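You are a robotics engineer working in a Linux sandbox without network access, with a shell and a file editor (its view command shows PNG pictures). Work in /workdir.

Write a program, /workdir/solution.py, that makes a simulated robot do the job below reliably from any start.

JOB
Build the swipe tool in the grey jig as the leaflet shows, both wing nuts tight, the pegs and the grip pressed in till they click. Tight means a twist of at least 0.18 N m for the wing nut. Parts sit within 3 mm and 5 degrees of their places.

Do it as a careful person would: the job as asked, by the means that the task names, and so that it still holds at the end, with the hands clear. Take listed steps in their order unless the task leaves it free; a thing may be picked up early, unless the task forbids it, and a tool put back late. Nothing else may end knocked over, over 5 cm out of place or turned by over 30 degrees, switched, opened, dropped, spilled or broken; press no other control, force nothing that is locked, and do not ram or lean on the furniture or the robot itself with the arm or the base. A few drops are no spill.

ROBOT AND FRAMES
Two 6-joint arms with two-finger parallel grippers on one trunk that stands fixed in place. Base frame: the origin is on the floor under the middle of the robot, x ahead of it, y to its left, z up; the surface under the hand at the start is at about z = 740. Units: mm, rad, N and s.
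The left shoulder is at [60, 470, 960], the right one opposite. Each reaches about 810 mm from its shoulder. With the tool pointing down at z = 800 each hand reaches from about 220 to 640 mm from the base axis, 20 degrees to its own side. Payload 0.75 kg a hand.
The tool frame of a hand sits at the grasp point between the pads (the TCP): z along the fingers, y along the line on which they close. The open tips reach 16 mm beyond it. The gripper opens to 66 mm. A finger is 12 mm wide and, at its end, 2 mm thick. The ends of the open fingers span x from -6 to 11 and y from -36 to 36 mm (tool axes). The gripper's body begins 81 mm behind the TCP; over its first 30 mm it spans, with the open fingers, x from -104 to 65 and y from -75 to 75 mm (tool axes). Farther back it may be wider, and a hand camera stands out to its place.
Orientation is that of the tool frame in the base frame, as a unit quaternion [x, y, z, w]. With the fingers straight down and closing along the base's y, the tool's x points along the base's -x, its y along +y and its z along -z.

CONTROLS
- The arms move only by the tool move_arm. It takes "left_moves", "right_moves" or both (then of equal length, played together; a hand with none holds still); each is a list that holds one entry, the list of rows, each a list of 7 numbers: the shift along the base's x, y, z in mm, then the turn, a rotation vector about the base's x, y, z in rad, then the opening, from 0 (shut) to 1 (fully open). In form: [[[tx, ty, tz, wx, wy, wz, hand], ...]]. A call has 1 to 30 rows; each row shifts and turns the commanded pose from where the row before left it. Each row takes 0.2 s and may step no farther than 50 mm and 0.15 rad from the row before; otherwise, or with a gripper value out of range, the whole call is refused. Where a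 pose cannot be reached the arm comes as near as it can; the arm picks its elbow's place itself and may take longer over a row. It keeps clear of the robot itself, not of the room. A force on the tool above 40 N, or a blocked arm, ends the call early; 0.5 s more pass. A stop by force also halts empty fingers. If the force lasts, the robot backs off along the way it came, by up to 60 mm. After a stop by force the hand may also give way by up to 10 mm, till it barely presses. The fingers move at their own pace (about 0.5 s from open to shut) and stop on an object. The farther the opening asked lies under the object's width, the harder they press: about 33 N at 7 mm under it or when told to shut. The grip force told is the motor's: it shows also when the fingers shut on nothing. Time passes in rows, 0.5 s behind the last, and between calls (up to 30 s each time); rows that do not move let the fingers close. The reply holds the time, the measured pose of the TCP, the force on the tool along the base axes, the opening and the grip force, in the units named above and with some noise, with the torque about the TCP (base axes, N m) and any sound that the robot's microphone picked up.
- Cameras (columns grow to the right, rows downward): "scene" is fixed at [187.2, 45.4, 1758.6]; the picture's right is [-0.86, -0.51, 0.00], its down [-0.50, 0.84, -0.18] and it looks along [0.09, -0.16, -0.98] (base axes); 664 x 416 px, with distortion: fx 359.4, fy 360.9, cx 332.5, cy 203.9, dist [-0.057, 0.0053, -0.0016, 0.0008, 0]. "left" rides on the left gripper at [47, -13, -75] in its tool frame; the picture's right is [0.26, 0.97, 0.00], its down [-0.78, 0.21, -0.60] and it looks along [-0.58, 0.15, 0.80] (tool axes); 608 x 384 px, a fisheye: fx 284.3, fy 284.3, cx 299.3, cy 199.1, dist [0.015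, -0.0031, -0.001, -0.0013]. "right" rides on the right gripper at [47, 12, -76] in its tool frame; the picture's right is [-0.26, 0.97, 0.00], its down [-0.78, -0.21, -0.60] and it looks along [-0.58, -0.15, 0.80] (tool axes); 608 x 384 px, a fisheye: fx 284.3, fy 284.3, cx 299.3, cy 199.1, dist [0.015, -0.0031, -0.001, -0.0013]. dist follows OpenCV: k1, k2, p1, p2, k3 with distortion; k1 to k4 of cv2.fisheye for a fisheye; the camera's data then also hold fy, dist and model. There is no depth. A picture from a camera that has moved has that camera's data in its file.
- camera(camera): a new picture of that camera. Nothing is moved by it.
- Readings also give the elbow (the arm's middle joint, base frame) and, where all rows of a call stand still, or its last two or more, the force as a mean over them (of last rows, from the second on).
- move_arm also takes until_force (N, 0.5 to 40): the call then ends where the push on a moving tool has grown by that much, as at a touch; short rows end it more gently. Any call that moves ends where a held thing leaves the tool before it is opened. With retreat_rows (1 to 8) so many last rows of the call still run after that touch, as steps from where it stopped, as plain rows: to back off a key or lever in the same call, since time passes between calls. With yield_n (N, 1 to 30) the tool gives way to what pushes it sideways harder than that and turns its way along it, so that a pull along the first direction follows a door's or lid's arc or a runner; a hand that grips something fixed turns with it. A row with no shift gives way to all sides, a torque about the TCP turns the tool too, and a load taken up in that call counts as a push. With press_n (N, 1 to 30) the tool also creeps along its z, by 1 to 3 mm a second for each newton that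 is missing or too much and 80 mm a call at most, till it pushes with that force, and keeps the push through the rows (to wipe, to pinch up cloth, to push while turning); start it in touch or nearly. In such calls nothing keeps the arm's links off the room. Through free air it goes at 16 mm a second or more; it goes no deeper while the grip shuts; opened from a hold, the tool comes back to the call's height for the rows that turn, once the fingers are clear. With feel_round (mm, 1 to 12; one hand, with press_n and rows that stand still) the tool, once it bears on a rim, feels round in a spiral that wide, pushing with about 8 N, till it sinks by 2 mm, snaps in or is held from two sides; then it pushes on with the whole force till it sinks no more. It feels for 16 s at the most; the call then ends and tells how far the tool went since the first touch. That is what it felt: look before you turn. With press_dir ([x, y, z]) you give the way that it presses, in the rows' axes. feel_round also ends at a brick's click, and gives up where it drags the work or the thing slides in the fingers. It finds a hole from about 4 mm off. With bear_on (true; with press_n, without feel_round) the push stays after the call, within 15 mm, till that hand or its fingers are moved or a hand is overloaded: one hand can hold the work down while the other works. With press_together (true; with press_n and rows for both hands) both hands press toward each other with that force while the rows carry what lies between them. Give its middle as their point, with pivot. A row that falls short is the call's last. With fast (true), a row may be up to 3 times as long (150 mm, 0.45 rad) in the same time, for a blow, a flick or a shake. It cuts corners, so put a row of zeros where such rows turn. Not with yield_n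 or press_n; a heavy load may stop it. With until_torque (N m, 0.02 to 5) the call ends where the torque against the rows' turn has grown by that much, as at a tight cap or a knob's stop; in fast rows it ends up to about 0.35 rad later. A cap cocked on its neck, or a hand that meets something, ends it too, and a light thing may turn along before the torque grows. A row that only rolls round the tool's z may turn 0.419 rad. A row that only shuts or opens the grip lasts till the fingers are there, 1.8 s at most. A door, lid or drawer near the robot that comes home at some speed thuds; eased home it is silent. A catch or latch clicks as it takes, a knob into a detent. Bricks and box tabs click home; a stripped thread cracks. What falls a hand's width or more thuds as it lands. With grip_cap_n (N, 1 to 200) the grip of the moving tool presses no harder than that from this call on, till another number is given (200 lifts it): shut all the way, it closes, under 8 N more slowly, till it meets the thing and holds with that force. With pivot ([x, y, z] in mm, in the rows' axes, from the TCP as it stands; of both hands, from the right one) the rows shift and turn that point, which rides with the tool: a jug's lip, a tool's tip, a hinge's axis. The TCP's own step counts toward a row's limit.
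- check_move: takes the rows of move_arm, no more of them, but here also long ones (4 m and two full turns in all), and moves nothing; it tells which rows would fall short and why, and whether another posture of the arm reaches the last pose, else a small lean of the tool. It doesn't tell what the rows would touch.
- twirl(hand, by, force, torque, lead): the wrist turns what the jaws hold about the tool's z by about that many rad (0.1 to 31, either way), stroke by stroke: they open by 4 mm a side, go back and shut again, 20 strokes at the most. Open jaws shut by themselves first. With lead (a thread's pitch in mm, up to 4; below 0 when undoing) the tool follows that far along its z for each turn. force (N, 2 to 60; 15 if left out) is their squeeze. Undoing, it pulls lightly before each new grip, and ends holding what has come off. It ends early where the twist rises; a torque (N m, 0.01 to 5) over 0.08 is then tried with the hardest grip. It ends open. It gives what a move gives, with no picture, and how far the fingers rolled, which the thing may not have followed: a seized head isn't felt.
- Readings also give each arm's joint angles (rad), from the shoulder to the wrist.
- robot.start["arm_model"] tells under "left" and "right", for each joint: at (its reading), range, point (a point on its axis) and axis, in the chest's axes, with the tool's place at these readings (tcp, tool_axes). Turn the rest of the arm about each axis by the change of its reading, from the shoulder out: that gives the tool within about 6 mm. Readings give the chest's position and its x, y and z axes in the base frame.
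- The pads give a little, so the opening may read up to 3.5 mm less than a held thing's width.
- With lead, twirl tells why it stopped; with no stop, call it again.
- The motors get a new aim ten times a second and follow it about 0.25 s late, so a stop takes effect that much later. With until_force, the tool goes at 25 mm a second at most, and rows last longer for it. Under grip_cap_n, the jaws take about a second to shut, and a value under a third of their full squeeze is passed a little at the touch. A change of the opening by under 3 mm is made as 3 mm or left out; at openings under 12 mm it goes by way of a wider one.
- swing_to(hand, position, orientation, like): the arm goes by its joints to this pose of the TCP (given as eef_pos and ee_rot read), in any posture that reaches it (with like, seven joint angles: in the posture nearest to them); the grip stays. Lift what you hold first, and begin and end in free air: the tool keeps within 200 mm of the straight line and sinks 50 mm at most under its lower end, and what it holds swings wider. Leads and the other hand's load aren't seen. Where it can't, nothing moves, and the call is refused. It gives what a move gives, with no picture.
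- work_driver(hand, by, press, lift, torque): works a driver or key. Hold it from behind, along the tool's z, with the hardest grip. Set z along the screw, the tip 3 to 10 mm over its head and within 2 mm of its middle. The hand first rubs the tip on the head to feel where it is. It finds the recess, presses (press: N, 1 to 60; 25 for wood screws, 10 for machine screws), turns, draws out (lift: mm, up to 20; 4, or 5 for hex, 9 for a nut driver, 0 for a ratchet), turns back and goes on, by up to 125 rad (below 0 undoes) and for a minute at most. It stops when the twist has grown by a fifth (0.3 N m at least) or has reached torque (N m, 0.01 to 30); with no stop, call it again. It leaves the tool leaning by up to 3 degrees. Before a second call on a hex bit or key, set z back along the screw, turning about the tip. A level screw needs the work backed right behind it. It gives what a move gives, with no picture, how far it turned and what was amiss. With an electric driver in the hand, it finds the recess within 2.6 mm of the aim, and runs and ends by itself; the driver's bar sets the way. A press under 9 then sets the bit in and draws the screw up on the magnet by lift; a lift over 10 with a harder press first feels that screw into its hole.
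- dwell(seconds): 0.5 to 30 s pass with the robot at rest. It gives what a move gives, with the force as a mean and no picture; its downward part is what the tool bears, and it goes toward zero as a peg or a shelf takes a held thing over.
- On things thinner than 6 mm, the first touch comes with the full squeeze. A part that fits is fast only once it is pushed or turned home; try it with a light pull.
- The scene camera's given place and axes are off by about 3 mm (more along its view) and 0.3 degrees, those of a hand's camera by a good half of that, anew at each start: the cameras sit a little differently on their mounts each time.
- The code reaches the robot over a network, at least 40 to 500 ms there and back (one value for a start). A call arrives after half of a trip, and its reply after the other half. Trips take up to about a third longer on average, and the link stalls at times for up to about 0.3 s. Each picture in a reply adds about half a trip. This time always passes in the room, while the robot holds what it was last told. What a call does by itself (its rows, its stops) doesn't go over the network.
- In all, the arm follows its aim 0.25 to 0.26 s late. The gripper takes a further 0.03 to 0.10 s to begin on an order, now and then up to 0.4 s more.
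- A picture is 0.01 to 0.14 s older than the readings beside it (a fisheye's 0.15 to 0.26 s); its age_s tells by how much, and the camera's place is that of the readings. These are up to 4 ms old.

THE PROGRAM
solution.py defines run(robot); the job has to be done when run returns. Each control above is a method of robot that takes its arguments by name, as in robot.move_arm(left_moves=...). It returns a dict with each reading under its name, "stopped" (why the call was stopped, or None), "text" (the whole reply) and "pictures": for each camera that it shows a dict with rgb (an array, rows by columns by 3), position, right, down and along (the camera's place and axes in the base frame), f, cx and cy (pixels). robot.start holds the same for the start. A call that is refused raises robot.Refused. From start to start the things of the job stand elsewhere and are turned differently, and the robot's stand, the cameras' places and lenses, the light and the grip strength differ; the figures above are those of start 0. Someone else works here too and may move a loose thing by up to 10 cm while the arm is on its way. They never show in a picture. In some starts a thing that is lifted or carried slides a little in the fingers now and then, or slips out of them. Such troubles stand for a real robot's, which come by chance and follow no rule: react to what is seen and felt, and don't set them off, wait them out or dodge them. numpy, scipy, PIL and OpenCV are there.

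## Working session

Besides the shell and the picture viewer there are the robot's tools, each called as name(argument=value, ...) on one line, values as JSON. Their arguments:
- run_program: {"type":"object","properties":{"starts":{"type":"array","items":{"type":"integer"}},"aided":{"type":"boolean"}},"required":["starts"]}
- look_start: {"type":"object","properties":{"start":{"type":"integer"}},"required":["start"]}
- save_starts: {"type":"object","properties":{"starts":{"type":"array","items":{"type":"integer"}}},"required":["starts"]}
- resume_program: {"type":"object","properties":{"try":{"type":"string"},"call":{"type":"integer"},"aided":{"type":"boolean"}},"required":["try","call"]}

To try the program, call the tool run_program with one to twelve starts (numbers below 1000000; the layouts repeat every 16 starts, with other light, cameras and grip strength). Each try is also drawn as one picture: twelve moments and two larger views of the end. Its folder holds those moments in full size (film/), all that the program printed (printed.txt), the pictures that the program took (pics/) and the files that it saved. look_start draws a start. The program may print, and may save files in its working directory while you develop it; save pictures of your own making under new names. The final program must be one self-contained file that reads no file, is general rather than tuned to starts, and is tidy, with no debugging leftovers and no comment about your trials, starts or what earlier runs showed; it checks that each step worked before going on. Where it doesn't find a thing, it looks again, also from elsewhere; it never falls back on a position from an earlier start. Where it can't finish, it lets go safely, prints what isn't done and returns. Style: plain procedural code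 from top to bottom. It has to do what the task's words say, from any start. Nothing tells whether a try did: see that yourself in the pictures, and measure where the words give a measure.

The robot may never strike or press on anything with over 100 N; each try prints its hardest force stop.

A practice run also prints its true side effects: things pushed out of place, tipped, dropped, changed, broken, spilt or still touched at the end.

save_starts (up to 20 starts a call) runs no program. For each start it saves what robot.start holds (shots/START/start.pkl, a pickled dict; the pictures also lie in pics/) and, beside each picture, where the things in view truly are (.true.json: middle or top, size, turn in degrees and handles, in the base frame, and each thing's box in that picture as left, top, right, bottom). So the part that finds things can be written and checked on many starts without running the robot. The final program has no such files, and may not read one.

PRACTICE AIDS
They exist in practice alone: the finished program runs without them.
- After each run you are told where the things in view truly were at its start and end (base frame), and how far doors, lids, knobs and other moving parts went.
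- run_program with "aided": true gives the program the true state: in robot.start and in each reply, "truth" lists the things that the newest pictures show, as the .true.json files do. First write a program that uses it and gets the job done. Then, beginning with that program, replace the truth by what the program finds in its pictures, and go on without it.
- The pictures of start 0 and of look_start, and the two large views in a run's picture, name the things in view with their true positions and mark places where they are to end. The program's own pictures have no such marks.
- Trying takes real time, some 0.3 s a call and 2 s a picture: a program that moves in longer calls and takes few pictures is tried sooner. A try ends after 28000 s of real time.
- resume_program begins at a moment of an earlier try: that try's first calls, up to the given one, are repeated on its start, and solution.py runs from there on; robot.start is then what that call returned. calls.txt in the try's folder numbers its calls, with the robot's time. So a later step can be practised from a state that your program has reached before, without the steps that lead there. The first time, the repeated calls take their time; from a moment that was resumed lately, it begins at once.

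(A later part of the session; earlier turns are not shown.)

run_program(starts=[2002,2005,2008,2011,2014], aided=false)

```text
start 2002: the program ran to its end; ended at 3389 s after 1736 calls; force stops 0; side effects: none; picture: runs/052_start2002/film.png
truly, at the start (base frame, mm): swipe sheet middle [479.0, 206.0, 761.0], turned -4.0 degrees; rubber strip middle [475.0, 146.0, 761.0], turned -4.0 degrees; clamp bar middle [471.0, 93.0, 763.0], turned -4.0 degrees; wing nut middle [397.0, -281.0, 747.0], turned 126.0 degrees; wing nut middle [426.0, -366.0, 747.0], turned -127.0 degrees; guide peg middle [468.0, -418.0, 747.0], turned 151.0 degrees; guide peg middle [688.0, -291.0, 747.0], turned 89.0 degrees; teal grip middle [618.0, -224.0, 750.0], turned -87.0 degrees; strip rest middle [475.0, 156.0, 750.0], turned -94.0 degrees; swipe paddle middle [528.0, -75.0, 768.0], turned -90.0 degrees; parts block middle [588.0, -302.0, 750.0], turned -87.0 degrees
truly, at the end (base frame, mm): swipe sheet middle [611.0, -75.0, 762.0], turned -90.0 degrees; rubber strip middle [595.0, -75.0, 764.0], turned -90.0 degrees; clamp bar middle [594.0, -76.0, 769.0], turned -90.0 degrees; wing nut middle [595.0, -111.0, 781.0], turned 83.0 degrees; wing nut middle [595.0, -39.0, 781.0], turned 87.0 degrees; guide peg middle [595.0, 7.0, 769.0], turned -78.0 degrees; guide peg middle [595.0, -157.0, 769.0], turned -67.0 degrees; teal grip middle [505.0, -75.0, 764.0], turned 90.0 degrees; parts block middle [588.0, -302.0, 750.0], turned -87.0 degrees; strip rest middle [475.0, 156.0, 750.0], turned -94.0 degrees; teal t-shirt middle [553.0, -720.0, 770.0], its own corners (two of the hem, then the upper outer ends) [[476.0, -699.0, 742.0], [542.0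, -749.0, 745.0], [541.0, -806.0, 741.0], [498.0, -631.0, 741.0]], the middle of its top edge [652.0, -745.0, 749.0], 17% lying open
Trying again: the peg sits badly in the fingers.
The swipe tool is built.

start 2005: the program ran to its end; ended at 3158 s after 1667 calls; force stops 0; side effects: none; picture: runs/052_start2005/film.png
truly, at the start (base frame, mm): swipe sheet middle [473.0, 172.0, 761.0], turned 2.0 degrees; rubber strip middle [476.0, 112.0, 761.0], turned 2.0 degrees; clamp bar middle [478.0, 59.0, 763.0], turned 2.0 degrees; wing nut middle [554.0, -380.0, 747.0], turned -149.0 degrees; wing nut middle [452.0, -255.0, 747.0], turned -117.0 degrees; guide peg middle [567.0, -54.0, 747.0], turned 54.0 degrees; guide peg middle [572.0, -416.0, 747.0], turned 33.0 degrees; teal grip middle [587.0, -227.0, 751.0], turned 93.0 degrees; strip rest middle [475.0, 122.0, 750.0], turned -88.0 degrees; parts block middle [440.0, -340.0, 750.0], turned -90.0 degrees; swipe paddle middle [428.0, -125.0, 768.0], turned -90.0 degrees
truly, at the end (base frame, mm): swipe sheet middle [510.0, -126.0, 762.0], turned -90.0 degrees; clamp bar middle [494.0, -126.0, 769.0], turned 90.0 degrees; wing nut middle [495.0, -89.0, 781.0], turned 104.0 degrees; wing nut middle [495.0, -161.0, 781.0], turned -41.0 degrees; guide peg middle [495.0, -43.0, 769.0], turned 96.0 degrees; guide peg middle [495.0, -207.0, 769.0], turned -88.0 degrees; teal grip middle [405.0, -125.0, 764.0], turned -90.0 degrees; parts block middle [440.0, -340.0, 750.0], turned -90.0 degrees; teal t-shirt middle [454.0, -770.0, 770.0], its own corners (two of the hem, then the upper outer ends) [[376.0, -749.0, 742.0], [443.0, -799.0, 745.0], [441.0, -856.0, 741.0], [399.0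, -681.0, 741.0]], the middle of its top edge [552.0, -795.0, 749.0], 17% lying open; swipe paddle middle [427.0, -125.0, 768.0], turned -90.0 degrees; strip rest middle [475.0, 122.0, 750.0], turned -88.0 degrees
Trying again: the rubber strip sits badly in the fingers.
Trying again: the fingers have not got the wing nut properly.
Trying again: stopped in row 1 (right hand): the held thing left the tool.
Trying again: the peg has slid in the fingers.
The swipe tool is built.

start 2008: the program ran to its end; ended at 2634 s after 1364 calls; force stops 0; side effects: none; picture: runs/052_start2008/film.png
truly, at the start (base frame, mm): swipe sheet middle [332.0, 191.0, 761.0], turned 4.0 degrees; rubber strip middle [336.0, 132.0, 761.0], turned 4.0 degrees; clamp bar middle [340.0, 79.0, 763.0], turned 4.0 degrees; wing nut middle [297.0, -138.0, 747.0], turned -91.0 degrees; wing nut middle [551.0, -272.0, 747.0], turned 131.0 degrees; guide peg middle [526.0, -395.0, 747.0], turned 161.0 degrees; guide peg middle [308.0, -335.0, 747.0], turned 29.0 degrees; teal grip middle [555.0, -11.0, 750.0], turned 10.0 degrees; strip rest middle [335.0, 142.0, 750.0], turned -86.0 degrees; parts block middle [438.0, -298.0, 750.0], turned -94.0 degrees; swipe paddle middle [428.0, -75.0, 768.0], turned -90.0 degrees
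truly, at the end (base frame, mm): swipe sheet middle [511.0, -75.0, 762.0], turned -90.0 degrees; rubber strip middle [494.0, -76.0, 764.0], turned 91.0 degrees; clamp bar middle [494.0, -76.0, 769.0], turned 90.0 degrees; wing nut middle [495.0, -39.0, 781.0], turned 97.0 degrees; wing nut middle [495.0, -111.0, 781.0], turned 110.0 degrees; guide peg middle [495.0, -157.0, 769.0], turned -59.0 degrees; guide peg middle [495.0, 7.0, 769.0], turned -179.0 degrees; teal grip middle [405.0, -75.0, 764.0], turned -90.0 degrees; parts block middle [438.0, -298.0, 750.0], turned -94.0 degrees; teal t-shirt middle [453.0, -720.0, 770.0], its own corners (two of the hem, then the upper outer ends) [[376.0, -699.0, 742.0], [442.0, -749.0, 745.0], [441.0, -806.0, 741.0], [398.0, -631.0, 741.0]], the middle of its top edge [552.0, -745.0, 749.0], 17% lying open; strip rest middle [335.0, 141.0, 750.0], turned -86.0 degrees
The swipe tool is built.

start 2011: the program ran to its end; ended at 2790 s after 1450 calls; force stops 0; side effects: none; picture: runs/052_start2011/film.png
truly, at the start (base frame, mm): swipe sheet middle [450.0, 316.0, 761.0], turned 14.0 degrees; rubber strip middle [465.0, 258.0, 761.0], turned 14.0 degrees; clamp bar middle [477.0, 207.0, 763.0], turned 14.0 degrees; wing nut middle [633.0, -50.0, 747.0], turned 141.0 degrees; wing nut middle [335.0, -67.0, 747.0], turned 7.0 degrees; guide peg middle [577.0, -292.0, 747.0], turned 63.0 degrees; guide peg middle [406.0, -315.0, 747.0], turned 101.0 degrees; teal grip middle [445.0, -299.0, 753.0], turned -2.0 degrees; strip rest middle [462.0, 268.0, 750.0], turned -76.0 degrees; parts block middle [490.0, -190.0, 750.0], turned -90.0 degrees; swipe paddle middle [477.0, 25.0, 768.0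], turned -90.0 degrees
truly, at the end (base frame, mm): swipe sheet middle [560.0, 25.0, 762.0], turned -90.0 degrees; rubber strip middle [544.0, 25.0, 764.0], turned -90.0 degrees; clamp bar middle [544.0, 25.0, 769.0], turned -90.0 degrees; wing nut middle [545.0, 61.0, 781.0], turned 108.0 degrees; wing nut middle [545.0, -11.0, 781.0], turned 73.0 degrees; guide peg middle [545.0, -57.0, 769.0], turned -118.0 degrees; guide peg middle [545.0, 107.0, 769.0], turned 66.0 degrees; teal grip middle [455.0, 25.0, 764.0], turned 90.0 degrees; teal t-shirt middle [504.0, -620.0, 770.0], its own corners (two of the hem, then the upper outer ends) [[426.0, -599.0, 742.0], [492.0, -649.0, 745.0], [491.0, -706.0, 741.0], [448.0, -531.0, 741.0]], the middle of its top edge [602.0, -645.0, 749.0], 17% lying open; strip rest middle [462.0, 268.0, 750.0], turned -76.0 degrees; parts block middle [490.0, -190.0, 750.0], turned -90.0 degrees
The swipe tool is built.

start 2014: the program ran to its end; ended at 2914 s after 1397 calls; force stops 0; side effects: none; picture: runs/052_start2014/film.png
truly, at the start (base frame, mm): swipe sheet middle [444.0, 156.0, 761.0], turned 13.0 degrees; rubber strip middle [458.0, 98.0, 761.0], turned 13.0 degrees; clamp bar middle [470.0, 46.0, 763.0], turned 13.0 degrees; wing nut middle [556.0, -306.0, 747.0], turned -170.0 degrees; wing nut middle [328.0, -425.0, 747.0], turned -19.0 degrees; guide peg middle [300.0, -266.0, 747.0], turned 18.0 degrees; guide peg middle [550.0, -79.0, 747.0], turned 31.0 degrees; teal grip middle [390.0, -497.0, 751.0], turned 58.0 degrees; parts block middle [440.0, -340.0, 750.0], turned -90.0 degrees; strip rest middle [456.0, 108.0, 750.0], turned -77.0 degrees; swipe paddle middle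 [428.0, -125.0, 768.0], turned -90.0 degrees; leaflet middle [779.0, -157.0, 873.0], turned -94.0 degrees
truly, at the end (base frame, mm): swipe sheet middle [510.0, -126.0, 762.0], turned -90.0 degrees; rubber strip middle [494.0, -125.0, 764.0], turned 90.0 degrees; clamp bar middle [494.0, -126.0, 769.0], turned 90.0 degrees; wing nut middle [495.0, -161.0, 781.0], turned 109.0 degrees; wing nut middle [495.0, -89.0, 781.0], turned 97.0 degrees; guide peg middle [495.0, -43.0, 769.0], turned -171.0 degrees; guide peg middle [495.0, -207.0, 769.0], turned -86.0 degrees; teal grip middle [405.0, -125.0, 764.0], turned 90.0 degrees; parts block middle [440.0, -340.0, 750.0], turned -90.0 degrees; teal t-shirt middle [453.0, -770.0, 770.0], its own corners (two of the hem, then the upper outer ends) [[376.0, -749.0, 742.0], [442.0, -799.0, 745.0], [441.0, -856.0, 741.0], [398.0, -681.0, 741.0]], the middle of its top edge [552.0, -795.0, 749.0], 17% lying open; swipe paddle middle [427.0, -125.0, 768.0], turned -90.0 degrees; strip rest middle [456.0, 108.0, 750.0], turned -77.0 degrees
Trying again: stopped in row 4 (left hand): the held thing left the tool.
Trying again: stopped in row 9 (right hand): the held thing left the tool.
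The swipe tool is built.
```

```bash
cd /workdir; cmp solution.py runs/052_start2005/solution.py && echo same; ls runs/052_start2005 | head; ls runs/052_start2005/pics | grep png | tail -12; python3 - <<'E'
import cv2,glob,numpy as np
f=sorted(glob.glob('/workdir/runs/052_start2005/pics/*.png'),key=lambda p:int(p.split('/')[-1].split('_')[0]))
if f:
    ims=[cv2.imread(p) for p in f[-6:]]
    cv2.imwrite('/tmp/m.png',np.vstack([np.hstack(ims[:3]),np.hstack(ims[3:])]))
E
```

```text
same
calls.txt
film
film.png
pics
printed.txt
solution.py
717_right.png
743_right.png
769_right.png
794_right.png
820_right.png
845_right.png
871_right.png
897_right.png
924_right.png
949_right.png
976_right.png
998_right.png
```

View /tmp/m.png

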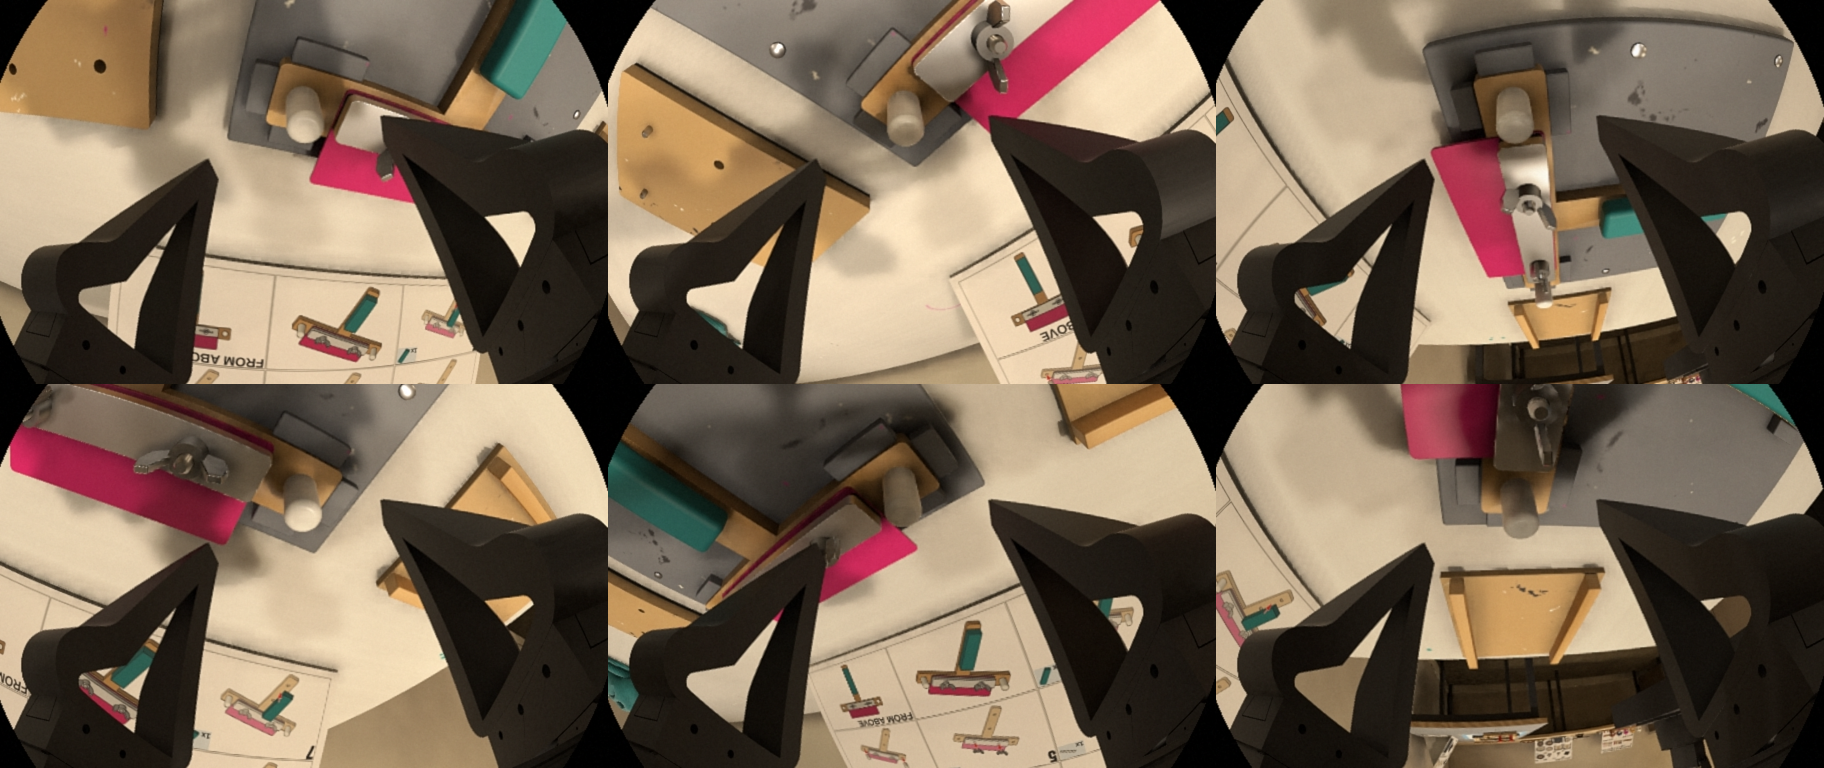

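run_program(starts=[2000,2003,2004,2006,2009], aided=false)

```text
start 2000: the program ran to its end; ended at 3514 s after 1703 calls; force stops 0; side effects: none; picture: runs/053_start2000/film.png
truly, at the start (base frame, mm): swipe sheet middle [378.0, 221.0, 761.0], turned 2.0 degrees; rubber strip middle [380.0, 161.0, 761.0], turned 2.0 degrees; clamp bar middle [383.0, 108.0, 763.0], turned 2.0 degrees; wing nut middle [328.0, -292.0, 761.0], turned -179.0 degrees; wing nut middle [277.0, -307.0, 747.0], turned -32.0 degrees; guide peg middle [307.0, -197.0, 751.0], turned -95.0 degrees; guide peg middle [429.0, -197.0, 751.0], turned -105.0 degrees; teal grip middle [343.0, -410.0, 751.0], turned 0.0 degrees; strip rest middle [380.0, 171.0, 750.0], turned -88.0 degrees; swipe paddle middle [378.0, -75.0, 768.0], turned -90.0 degrees; parts block middle [390.0, -290.0, 750.0], turned -90.0 degrees
truly, at the end (base frame, mm): swipe sheet middle [460.0, -76.0, 762.0], turned -90.0 degrees; rubber strip middle [444.0, -75.0, 764.0], turned -90.0 degrees; clamp bar middle [444.0, -75.0, 769.0], turned -90.0 degrees; wing nut middle [445.0, -111.0, 781.0], turned 113.0 degrees; wing nut middle [445.0, -39.0, 781.0], turned 67.0 degrees; guide peg middle [444.0, -157.0, 770.0], turned -71.0 degrees; guide peg middle [444.0, 7.0, 769.0], turned 144.0 degrees; teal grip middle [355.0, -75.0, 764.0], turned -90.0 degrees; parts block middle [390.0, -290.0, 750.0], turned -90.0 degrees; teal t-shirt middle [403.0, -720.0, 770.0], its own corners (two of the hem, then the upper outer ends) [[326.0, -699.0, 742.0], [392.0, -749.0, 745.0], [391.0, -806.0, 741.0], [348.0, -631.0, 741.0]], the middle of its top edge [502.0, -745.0, 749.0], 17% lying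 open; strip rest middle [380.0, 171.0, 750.0], turned -88.0 degrees; swipe paddle middle [377.0, -75.0, 768.0], turned -90.0 degrees
Trying again: stopped in row 7 (left hand): the held thing left the tool.
Trying again: stopped in row 4 (left hand): the held thing left the tool.
Trying again: the wing nut has slid in the fingers.
The swipe tool is built.

start 2003: the program ran to its end; ended at 2831 s after 1369 calls; force stops 0; side effects: none; picture: runs/053_start2003/film.png
truly, at the start (base frame, mm): swipe sheet middle [483.0, 240.0, 761.0], turned 4.0 degrees; rubber strip middle [488.0, 180.0, 761.0], turned 4.0 degrees; clamp bar middle [492.0, 127.0, 763.0], turned 4.0 degrees; wing nut middle [322.0, -236.0, 747.0], turned -84.0 degrees; wing nut middle [425.0, -373.0, 747.0], turned -155.0 degrees; guide peg middle [597.0, -205.0, 747.0], turned -14.0 degrees; guide peg middle [296.0, -293.0, 747.0], turned -52.0 degrees; teal grip middle [293.0, -75.0, 751.0], turned 165.0 degrees; parts block middle [440.0, -240.0, 750.0], turned -90.0 degrees; swipe paddle middle [428.0, -25.0, 768.0], turned -90.0 degrees; strip rest middle [487.0, 190.0, 750.0], turned -86.0 degrees; teal t-shirt middle [453.0, -670.0, 770.0], its own corners (two of the hem, then the upper outer ends) [[376.0, -649.0, 742.0], [442.0, -699.0, 745.0], [441.0, -756.0, 741.0], [398.0, -581.0, 741.0]], the middle of its top edge [552.0, -695.0, 749.0], 17% lying open
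truly, at the end (base frame, mm): swipe sheet middle [510.0, -25.0, 762.0], turned -90.0 degrees; rubber strip middle [494.0, -25.0, 764.0], turned -90.0 degrees; clamp bar middle [495.0, -26.0, 769.0], turned -90.0 degrees; wing nut middle [495.0, -61.0, 781.0], turned 107.0 degrees; wing nut middle [495.0, 11.0, 781.0], turned -156.0 degrees; guide peg middle [495.0, -107.0, 769.0], turned -148.0 degrees; guide peg middle [494.0, 57.0, 769.0], turned -173.0 degrees; teal grip middle [405.0, -25.0, 764.0], turned -90.0 degrees; teal t-shirt middle [453.0, -670.0, 770.0], its own corners (two of the hem, then the upper outer ends) [[376.0, -649.0, 742.0], [442.0, -699.0, 745.0], [441.0, -756.0, 741.0], [398.0, -581.0, 741.0]], the middle of its top edge [552.0, -695.0, 749.0], 17% lying open; parts block middle [440.0, -240.0, 750.0], turned -90.0 degrees; strip rest middle [487.0, 190.0, 750.0], turned -86.0 degrees
The swipe tool is built.

start 2004: the program ran to its end; ended at 3511 s after 1685 calls; force stops 0; side effects: none; picture: runs/053_start2004/film.png
truly, at the start (base frame, mm): swipe sheet middle [473.0, 213.0, 761.0], turned -11.0 degrees; rubber strip middle [461.0, 154.0, 761.0], turned -11.0 degrees; clamp bar middle [451.0, 102.0, 763.0], turned -11.0 degrees; wing nut middle [596.0, -378.0, 747.0], turned 159.0 degrees; wing nut middle [349.0, -184.0, 747.0], turned 88.0 degrees; guide peg middle [617.0, -266.0, 747.0], turned -73.0 degrees; guide peg middle [627.0, -308.0, 747.0], turned -156.0 degrees; teal grip middle [339.0, -362.0, 751.0], turned 162.0 degrees; strip rest middle [463.0, 164.0, 750.0], turned -101.0 degrees; swipe paddle middle [478.0, -75.0, 768.0], turned -90.0 degrees; parts block middle [490.0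, -290.0, 750.0], turned -90.0 degrees
truly, at the end (base frame, mm): swipe sheet middle [561.0, -75.0, 762.0], turned -90.0 degrees; rubber strip middle [545.0, -75.0, 764.0], turned -90.0 degrees; clamp bar middle [545.0, -75.0, 769.0], turned 90.0 degrees; wing nut middle [545.0, -39.0, 781.0], turned 111.0 degrees; wing nut middle [545.0, -111.0, 781.0], turned 111.0 degrees; guide peg middle [545.0, -157.0, 769.0], turned -108.0 degrees; guide peg middle [545.0, 7.0, 769.0], turned 99.0 degrees; teal grip middle [455.0, -75.0, 764.0], turned 90.0 degrees; parts block middle [490.0, -290.0, 750.0], turned -90.0 degrees; teal t-shirt middle [503.0, -720.0, 770.0], its own corners (two of the hem, then the upper outer ends) [[426.0, -699.0, 742.0], [492.0, -749.0, 745.0], [491.0, -806.0, 741.0], [448.0, -631.0, 741.0]], the middle of its top edge [602.0, -745.0, 749.0], 17% lying open; strip rest middle [463.0, 164.0, 750.0], turned -102.0 degrees
Trying again: stopped in row 6 (right hand): the held thing left the tool.
Trying again: stopped in row 5 (right hand): the held thing left the tool.
Trying again: no hand could take the clamp bar where it lay.
Trying again: stopped in row 4 (right hand): the held thing left the tool.
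Trying again: the peg has slid in the fingers.
Trying again: the peg has slid in the fingers.
The swipe tool is built.

start 2006: the program ran to its end; ended at 5671 s after 2663 calls; force stops 0; side effects: none; picture: runs/053_start2006/film.png
truly, at the start (base frame, mm): swipe sheet middle [484.0, 358.0, 761.0], turned 7.0 degrees; rubber strip middle [491.0, 298.0, 761.0], turned 7.0 degrees; clamp bar middle [497.0, 246.0, 763.0], turned 7.0 degrees; wing nut middle [321.0, 210.0, 747.0], turned -87.0 degrees; wing nut middle [535.0, -83.0, 747.0], turned 131.0 degrees; guide peg middle [293.0, -92.0, 747.0], turned 81.0 degrees; guide peg middle [564.0, -151.0, 747.0], turned 79.0 degrees; teal grip middle [271.0, 2.0, 751.0], turned -176.0 degrees; strip rest middle [490.0, 308.0, 750.0], turned -83.0 degrees; parts block middle [433.0, -138.0, 750.0], turned -88.0 degrees; swipe paddle middle [427.0, 75.0, 768.0], turned -90.0 degrees
truly, at the end (base frame, mm): swipe sheet middle [510.0, 74.0, 762.0], turned -90.0 degrees; rubber strip middle [494.0, 75.0, 764.0], turned 90.0 degrees; clamp bar middle [494.0, 75.0, 769.0], turned -90.0 degrees; wing nut middle [495.0, 111.0, 781.0], turned 22.0 degrees; wing nut middle [495.0, 39.0, 781.0], turned -169.0 degrees; guide peg middle [495.0, -7.0, 769.0], turned -101.0 degrees; guide peg middle [564.0, -151.0, 747.0], turned 79.0 degrees; teal grip middle [271.0, 2.0, 751.0], turned -176.0 degrees; teal t-shirt middle [454.0, -570.0, 770.0], its own corners (two of the hem, then the upper outer ends) [[376.0, -549.0, 742.0], [442.0, -599.0, 745.0], [441.0, -656.0, 741.0], [398.0, -481.0, 741.0]], the middle of its top edge [552.0, -595.0, 749.0], 17% lying open; strip rest middle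 [490.0, 308.0, 750.0], turned -83.0 degrees; parts block middle [433.0, -138.0, 750.0], turned -89.0 degrees
Trying again: a peg is nowhere to be seen.
Trying again: a peg is nowhere to be seen.
Trying again: a peg is nowhere to be seen.
Trying again: a peg is nowhere to be seen.
Trying again: a peg is nowhere to be seen.
Trying again: a peg is nowhere to be seen.
Trying again: a peg is nowhere to be seen.
Trying again: a peg is nowhere to be seen.
Trying again: a peg is nowhere to be seen.
Trying again: a peg is nowhere to be seen.
Trying again: a peg is nowhere to be seen.
Trying again: a peg is nowhere to be seen.
Given up: a peg is nowhere to be seen. Not done: second peg, grip.

start 2009: the program ran to its end; ended at 1326 s after 611 calls; force stops 0; side effects: none; picture: runs/053_start2009/film.png
truly, at the start (base frame, mm): swipe sheet middle [388.0, 251.0, 761.0], turned 3.0 degrees; rubber strip middle [391.0, 191.0, 761.0], turned 3.0 degrees; clamp bar middle [393.0, 138.0, 763.0], turned 3.0 degrees; wing nut middle [475.0, -157.0, 746.0], turned -177.0 degrees; wing nut middle [396.0, -367.0, 747.0], turned 82.0 degrees; guide peg middle [358.0, -301.0, 747.0], turned -68.0 degrees; guide peg middle [302.0, -217.0, 747.0], turned -67.0 degrees; teal grip middle [647.0, -258.0, 751.0], turned 5.0 degrees; parts block middle [437.0, -228.0, 750.0], turned -94.0 degrees; swipe paddle middle [428.0, -25.0, 768.0], turned -90.0 degrees; strip rest middle [390.0, 201.0, 750.0], turned -87.0 degrees; leaflet middle [655.0, 94.0, 873.0], turned -85.0 degrees
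truly, at the end (base frame, mm): swipe sheet middle [546.0, -31.0, 749.0], turned -93.0 degrees; rubber strip middle [391.0, 191.0, 761.0], turned 3.0 degrees; clamp bar middle [393.0, 138.0, 763.0], turned 3.0 degrees; wing nut middle [475.0, -157.0, 746.0], turned -177.0 degrees; wing nut middle [396.0, -367.0, 747.0], turned 82.0 degrees; guide peg middle [358.0, -301.0, 747.0], turned -68.0 degrees; guide peg middle [302.0, -217.0, 747.0], turned -67.0 degrees; teal grip middle [647.0, -258.0, 751.0], turned 5.0 degrees; teal t-shirt middle [454.0, -670.0, 770.0], its own corners (two of the hem, then the upper outer ends) [[376.0, -649.0, 742.0], [442.0, -699.0, 745.0], [441.0, -756.0, 741.0], [399.0, -581.0, 741.0]], the middle of its top edge [552.0, -695.0, 749.0], 17% lying open; parts block middle [437.0, -228.0, 750.0], turned -94.0 degrees; strip rest middle [390.0, 201.0, 750.0], turned -87.0 degrees
Trying again: stopped in row 4 (left hand): the held thing left the tool.
Trying again: the fingers have not got the sheet properly.
Trying again: no hand gets at the sheet.
Trying again: no hand gets at the sheet.
Trying again: no hand gets at the sheet.
Trying again: no hand could take the sheet where it lay.
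Trying again: no hand could take the sheet where it lay.
Trying again: no hand could take the sheet where it lay.
Trying again: no hand could take the sheet where it lay.
Trying again: no hand could take the sheet where it lay.
Trying again: no hand could take the sheet where it lay.
Trying again: no hand could take the sheet where it lay.
Given up: no hand could take the sheet where it lay. Not done: sheet, rubber strip, clamp bar, first wing nut, second wing nut, first peg, second peg, grip.
```

```bash
cd /workdir; for r in 2006 2009; do ls runs/053_start$r/pics | grep -c png; done; ls runs/053_start2009/pics | grep png | sort -n | tr '\n' ' ' | sed 's/_left.png/l/g; s/_right.png/r/g'; echo; f=$(ls runs/053_start2009/pics/*.json | tail -1); cat $f | tr -d ' \n' | cut -c1-700; echo; grep -v "s move_arm$\|s camera$" runs/053_start2009/calls.txt | head
```

```text
842
195
000l 000r 000_scene.png 004l 006l 009l 011l 014l 018l 021l 024l 027l 029l 033r 036r 038r 041r 043r 047r 050r 052r 055r 057r 060r 062r 064r 067r 069r 071r 074r 076r 079r 081r 083r 086r 090l 092l 094l 096l 099l 101l 103l 106l 108l 111l 113l 115l 118l 120l 122l 125l 127l 129l 133r 135r 138r 141r 143r 145r 147r 150r 152r 155r 157r 159r 161r 164r 166r 168r 170r 173r 176l 178l 180l 185l 191l 202r 204r 207r 210r 212r 214r 216r 218r 220r 224l 226l 228l 232r 234r 236r 238r 240r 242r 247r 261r 263r 265r 267r 269r 271r 273r 275r 277r 281l 283l 285l 288r 290r 293r 298r 300r 302r 307r 309r 312r 314r 316r 318r 323r 325r 327r 333l 351r 353r 355r 357r 359r 361r 363r 365r 367r 371l 373l 377r 379r 381r 383r 385r 387r 389r 391r 393r 395r 398r 400r 402r 404r 406r 408r 410r 412r 414r 416r 418r 422r 447r 449r 452r 454r 456r 458r 461r 484r 487r 489r 491r 493r 495r 498r 523r 525r 527r 529r 531r 533r 536r 558r 561r 563r 565r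 567r 569r 572r 594r 596r 598r 602r 624r 626r 628r 630r 632r 634r 637r 
{"position":[469.2,-56.9,836.3],"right":[0.2289,0.9682,0.1005],"down":[0.388,-0.1855,0.9028],"along":[0.8928,-0.1676,-0.4181],"f":284.3,"cx":299.3,"cy":199.1,"fy":284.3,"dist":[0.015,-0.0031,-0.001,-0.0013],"model":"fisheye","age_s":0.187}
```

save_starts(starts=[2006,2009])

```text
shots/2006: start.pkl, pics/000_scene.true.json, pics/000_right.true.json, pics/000_left.true.json
shots/2009: start.pkl, pics/000_scene.true.json, pics/000_right.true.json, pics/000_left.true.json
```

View /workdir/runs/053_start2009/film.png

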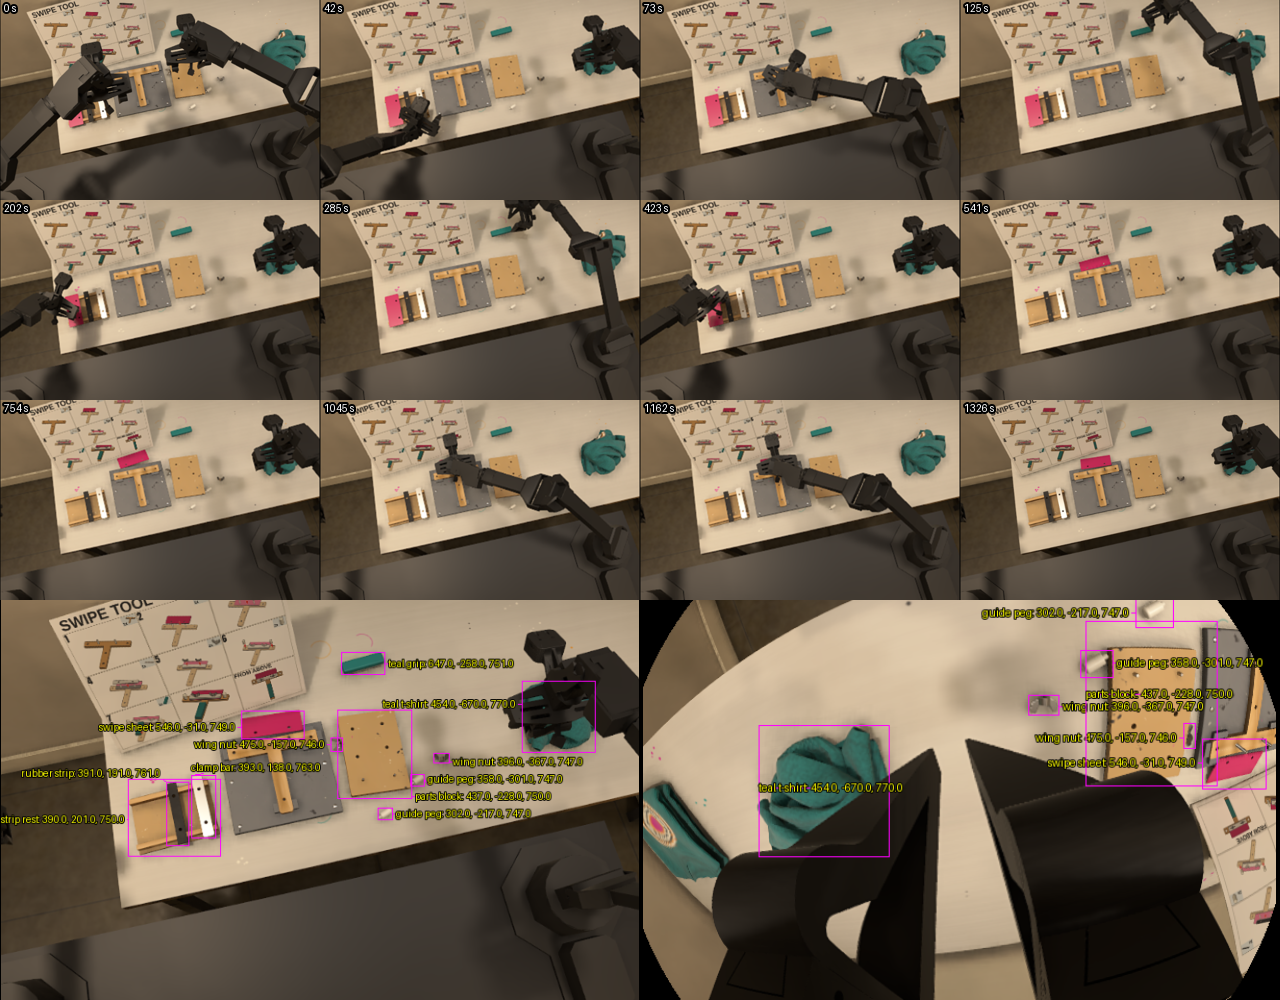

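```bash
cd /workdir/dev; ls; wc -l src/*.py; cat src/00_head.py src/62_stock.py src/64_locate.py
```

```text
base0.py
brief.sh
build.py
cam.py
caselib.py
cases.py
cp_032_431.pkl
data.py
dbg.py
drops.sh
edge0.py
exp
kin.py
lib.py
mkcp.py
mont.py
nut_boss_version.txt
prof.py
pushes.sh
refnut.py
refshape.py
show.py
show2.py
simfork.py
simfork2.py
simnut.py
simplan.py
src
src_049
src_052
sub.py
t1.py
t2.py
t3.py
tneg.py
tr.py
tsearch.py
tstock.py
views_004_start15.pkl
views_004_start3.pkl
   29 src/00_head.py
   79 src/10_math.py
  260 src/20_arm.py
  172 src/30_cam.py
   29 src/35_shapes.py
   60 src/36_parts.py
   32 src/37_hand.py
  115 src/40_calib.py
   87 src/42_search.py
   69 src/45_find.py
  122 src/50_move.py
   69 src/55_survey.py
  110 src/60_grasp.py
   34 src/61_seats.py
  124 src/62_stock.py
   83 src/64_locate.py
  119 src/65_plan.py
   49 src/68_thumb.py
  121 src/70_carry.py
   92 src/75_insert.py
  136 src/80_nut.py
   83 src/90_main.py
 2074 total
"""Builds the swipe tool in its jig: sheet, rubber strip, clamp bar, wing nuts, pegs, grip.

The jig serves as a calibration target: every hand-camera picture of it refines the arms' joint
offsets, so that all poses here are true poses in the base frame (mm, rad). Parts are located by
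fitting their edges to the pictures.
"""
from contextlib import suppress
from functools import lru_cache

import cv2
import numpy as np
from scipy.spatial import ConvexHull
from scipy.spatial.transform import Rotation

X, Y, Z = np.eye(3)
DOWN = np.diag([-1.0, 1.0, -1.0])
TABLE = 740.0


class Record:
    def __init__(self, **fields):
        vars(self).update(fields)


class Failed(Exception):
    """A step did not work."""


world = Record(dice=np.random.default_rng(0))
# ---------------------------------------------------------------- finding the things on the table

GROUND, SCALE = np.array([(-260, -520), (330, 520)]), 1.25


def overhead(level):
    """The survey's views merged as seen from above, so high over the table: edge field and colours."""
    if level in world.layers:
        return world.layers[level]
    points = grid(*(jig_pose()[:2, 3] + GROUND), TABLE + level, SCALE)
    total, weights = np.zeros(points.shape[:2] + (5,), np.float32), np.full(points.shape[:2] + (1,), 1e-4, np.float32)
    for view in world.views:
        eye = view.pose[:3, 3]
        near = np.ix_(abs(points[:, 0, 1] - eye[1]) < 260, abs(points[0, :, 0] - eye[0]) < 260)
        colours, valid = plan_view(view, points[near])
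        for thing in world.furniture:
            if thing.shape is LEAFLET:
                valid[valid] = ~hidden(points[near][valid], eye, LEAFLET, thing.pose, 0)
        if valid.sum() > 500:
            weight = np.float32(valid * unit(eye - points[near])[..., 2] ** 6)[..., None]
            total[near] += weight * np.dstack([edge_field(colours, valid, 0.01), balanced(colours, valid)])
            weights[near] += weight
    world.layers[level] = Record(points=points, field=total[..., :2] / (weights + 0.02),
                                 colours=total[..., 2:] / weights)
    return world.layers[level]


def outline_stencil(kind, T):
    """Edge field of the kind as seen from above, for correlating."""
    E = kind.shape.edges[outlining(kind.shape.edges, apply(inv(T), 1e4 * Z))]
    cells, (u, v, _) = apply(T, E[:, :3])[:, :2] / SCALE, (E[:, 3:6] @ T[:3, :3].T).T
    half = int(abs(cells).max()) + 1
    image = np.zeros((2 * half + 1, 2 * half + 1, 2), np.float32)
    np.add.at(image, tuple((cells[:, ::-1].round().astype(int) + half).T), np.c_[v * v - u * u, -2 * u * v])
    return image / len(E)


def likely_places(kind, count):
    """Where the merged views look most like the kind: poses of its middle, and their scores."""
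    step = np.degrees((4 if kind.long else 2) / kind.levers.max())
    headings = np.arange(-25, 25, step) if kind is LEAFLET_KIND else np.arange(0, 180 if kind.long else 360, step)
    best, merit = np.zeros(overhead(7).field.shape), 0
    for level in kind.levels:
        layer = overhead(level)
        weight = np.float32(kind.stands_out(layer.colours) * allowed(kind, layer.points))
        field = cv2.split(ridges(layer.field, 1.5 if kind.long else 0.7))
        for T in kind.lies[:len(kind.rests)]:
            for heading in headings:
                pattern = cv2.split(outline_stencil(kind, spin(Z, heading) @ T))
                score = weight * sum(cv2.filter2D(a, -1, b) for a, b in zip(field, pattern))
                best[score > merit], merit = (level, heading), np.maximum(merit, score)
    if not kind.long:
        merit -= np.maximum(*[cv2.morphologyEx(merit, cv2.MORPH_OPEN, np.ones(size)) for size in ((1, 45), (45, 1))])
    places = []
    for _ in range(count):
        cell = np.unravel_index(merit.argmax(), merit.shape)
        places.append((shift(*layer.points[cell][:2], TABLE + best[cell][0]) @ spin(Z, best[cell][1]), merit[cell]))
        merit[np.linalg.norm(layer.points - layer.points[cell], axis=-1) < 16] = -1
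    return places


def allowed(kind, points):
    """Where the middle of such a thing can be: the leaflet behind the jig, the block beside it, a part on something."""
    if kind is LEAFLET_KIND:
        return apply(inv(jig_pose()), points)[..., 0] > 40
    if kind.grasps is None:
        return distance(points * (1, 1, 0) + TABLE * Z, fixtures()) > 30
    room = distance(points, obstacles())
    return room > -3 if kind.long else (room > 2) & (room < 12)


def best_views(point, count):
    """The survey's nearest and steepest views of a point."""
    def shows(view):
        uv = pixels(view, point)
        return in_frame(view, uv, 25) and free_pixels(view)[int(uv[1]), int(uv[0])]

    views = sorted(world.views, key=lambda view: np.linalg.norm((view.pose[:3, 3] - point) * (1, 1, 0.6)))
    views = list(filter(shows, views))[:count]
    for view in views:
        view.covers = covers(view)
    return views


def spread_of(kind, radius, turning):
    return np.diag(np.r_[radius, radius, radius, np.minimum(turning, radius / kind.levers)])


def resting(kind, point):
    """Odds for poses of a small part near the point: it rests on something, but neither in it nor on the leaflet."""
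    things = [(shape, T) for shape, T in obstacles() if shape is not kind.shape and distance(point, [(shape, T)]) < 40]
    leaflet = [(shape, T) for shape, T in things if shape is LEAFLET]
    points = kind.shape.edges[::len(kind.shape.edges) // 40, :3]

    def odds(poses):
        placed = points @ poses[..., :3, :3].swapaxes(-1, -2) + poses[..., None, :3, 3]
        room = np.maximum(distance(placed, things), -10 * (points[:, 2] > -0.5)).min(-1)  # a pin may be in a hole
        misfit = (abs(room - 0.4) - 1.8).clip(0)
        return np.exp(-(misfit / 3) ** 2) * (distance(placed.mean(-2), leaflet) > 12)
    return odds if kind.grasps and not kind.long else lambda poses: 1


def seek(kind, place, views, count=12000):
    """Best fit of the kind, however it lies, with its middle near the place."""
    turns, spread = spins(15), spread_of(kind, 3.5, 0.17)
    if kind is LEAFLET_KIND:
        turns, spread = np.array([shift(0, y, 0) for y in range(-200, 201, 10)]), spread * (1, 2, 1, 0.3, 0.3, 1)
    elif kind.long:
        slides = range(-21, 22, 7) if kind.grasps else [0]
        turns = np.vstack([spins(180) @ shift(*kind.along * slide) for slide in slides])
    return search(views, kind.shape, (place @ turns[:, None] @ kind.lies).reshape(-1, 4, 4), spread, count,
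                  resting(kind, place[:3, 3]))


def find(kind):
    """What may be things of the kind in the survey's views, the likeliest first."""
    leads = []
    for place, score in likely_places(kind, 4 if kind.long else 14):
        views = best_views(place[:3, 3], 8 if kind.long else 4)
        if views:
            found = seek(kind, place, views, 6000)
            leads.append(Record(kind=kind, shape=kind.shape, pose=plain(kind, found.pose), merit=found.merit,
                                rank=found.merit * max(score, 0) ** 0.4, holder=None, seat=None, fast=False))
    return sorted(leads, key=lambda lead: -(lead.merit if kind.long else lead.rank))
# ---------------------------------------------------------------- keeping track of the parts

SURE = 1.4


def pinpoint(kind, guess, views):
    """Best fit of the kind at the guess, or lying any other way close by; a belief over 1 means that it is there."""
    best = search(views, kind.shape, guess[None], spread_of(kind, 1.5, 0.1), 2000, resting(kind, guess[:3, 3]))
    for _ in range(2):
        place = shift(*apply(best.pose, kind.middle)) @ spin(Z, bearing(best.pose[:, 0]))
        best = max(best, seek(kind, place, views), key=lambda found: found.merit)
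    best.belief = min(best.match / 0.12, best.merit / np.sqrt(1.2 * len(views)), (best.share / 0.53) ** 2)
    best.belief *= 0.8 ** sum(np.linalg.norm(apply(best.pose, kind.middle) - point) < 10 for point in world.blanks)
    return best


def locate(part, arm=None):
    """Takes close-ups of where the part is thought to be, more of them in doubt; tells whether it is there."""
    kind, part.seen_by = part.kind, arm or nearest_arm(middle(part))
    views, best = [], Record(pose=part.pose)
    for yaws in ((0, -65, 65), (125, 30, -125)):
        views += close_ups(part.seen_by, apply(best.pose, kind.middle), 150 if kind.long else 115, yaws)
        if not views:
            return False
        best = pinpoint(kind, best.pose, views)
        report_locate(part, best, views)  # DBG
        if not 0.75 < best.belief < SURE:
            break
    if best.belief > 1:
        part.pose, part.belief = plain(kind, best.pose), best.belief
    return best.belief > 1


def gather(kind):
    """Adds what is missing of a kind to the stock, where the survey shows it and close-ups bear it out."""
    def is_new(lead):
        return all(np.linalg.norm(middle(lead) - middle(part)) > 12 or part.kind is SHEET_KIND for part in world.parts)

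    missing, found = sum(seat.kind is kind for seat in SEATS) - sum(part.kind is kind for part in world.parts), []
    for lead in find(kind)[:3 + 2 * missing]:
        if sum(part.belief > SURE for part in found) < missing and is_new(lead) and locate(lead) and is_new(lead):
            found.append(lead)
            world.parts.append(lead)
    found.sort(key=lambda part: -part.belief)
    world.parts = [part for part in world.parts if part not in found[missing:]]
    return found[:missing]


def take_stock():
    """Surveys the table and finds the leaflet, the block, the parts, and the rest that the strips lie on."""
    survey(apply(jig_pose(), (-30, 0, 0)), 140, 3)
    world.furniture = [lead for lead in find(LEAFLET_KIND)[:1] if lead.merit > 3.5] or world.furniture
    world.layers = {}
    world.furniture += [lead for lead in find(BLOCK_KIND)[:1] if lead.merit > 4]
    strips = [part for kind in (SHEET_KIND, RUBBER_KIND, BAR_KIND) for part in gather(kind)
              if part.pose[2, 3] > TABLE + 15]
    if strips:
        centre = np.mean([middle(part) for part in strips], 0)
        T = shift(*centre[:2], TABLE) @ spin(Z, bearing(strips[0].pose[:, 1]))
        found = fit(best_views(centre, 8), REST, T, doubt(T, 5, 0.3, 0.2, 1))
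        world.furniture.append(Record(shape=REST, pose=found.pose, holder=None))
    for kind in (GRIP_KIND, NUT_KIND, PEG_KIND):
        gather(kind)


def hunt(kind, last_seen=None):
    """Looks for a missing part with new pictures: round where it was last seen, then all over the table."""
    everywhere = apply(jig_pose(), (-30, 0, 0)) + world.dice.uniform(-40, 40, 3)
    for area in [(last_seen, 85, 1), (everywhere, 120, 4)][last_seen is None:]:
        world.views = []
        survey(*area)
        for part in gather(kind):
            return part
    world.blanks = []
    raise Failed(f"a {kind.name} is nowhere to be seen")


def confirm(part):
    """The part, located anew wherever it has got to."""
    if locate(part):
        return part
    world.parts.remove(part)
    return hunt(part.kind, middle(part))
```

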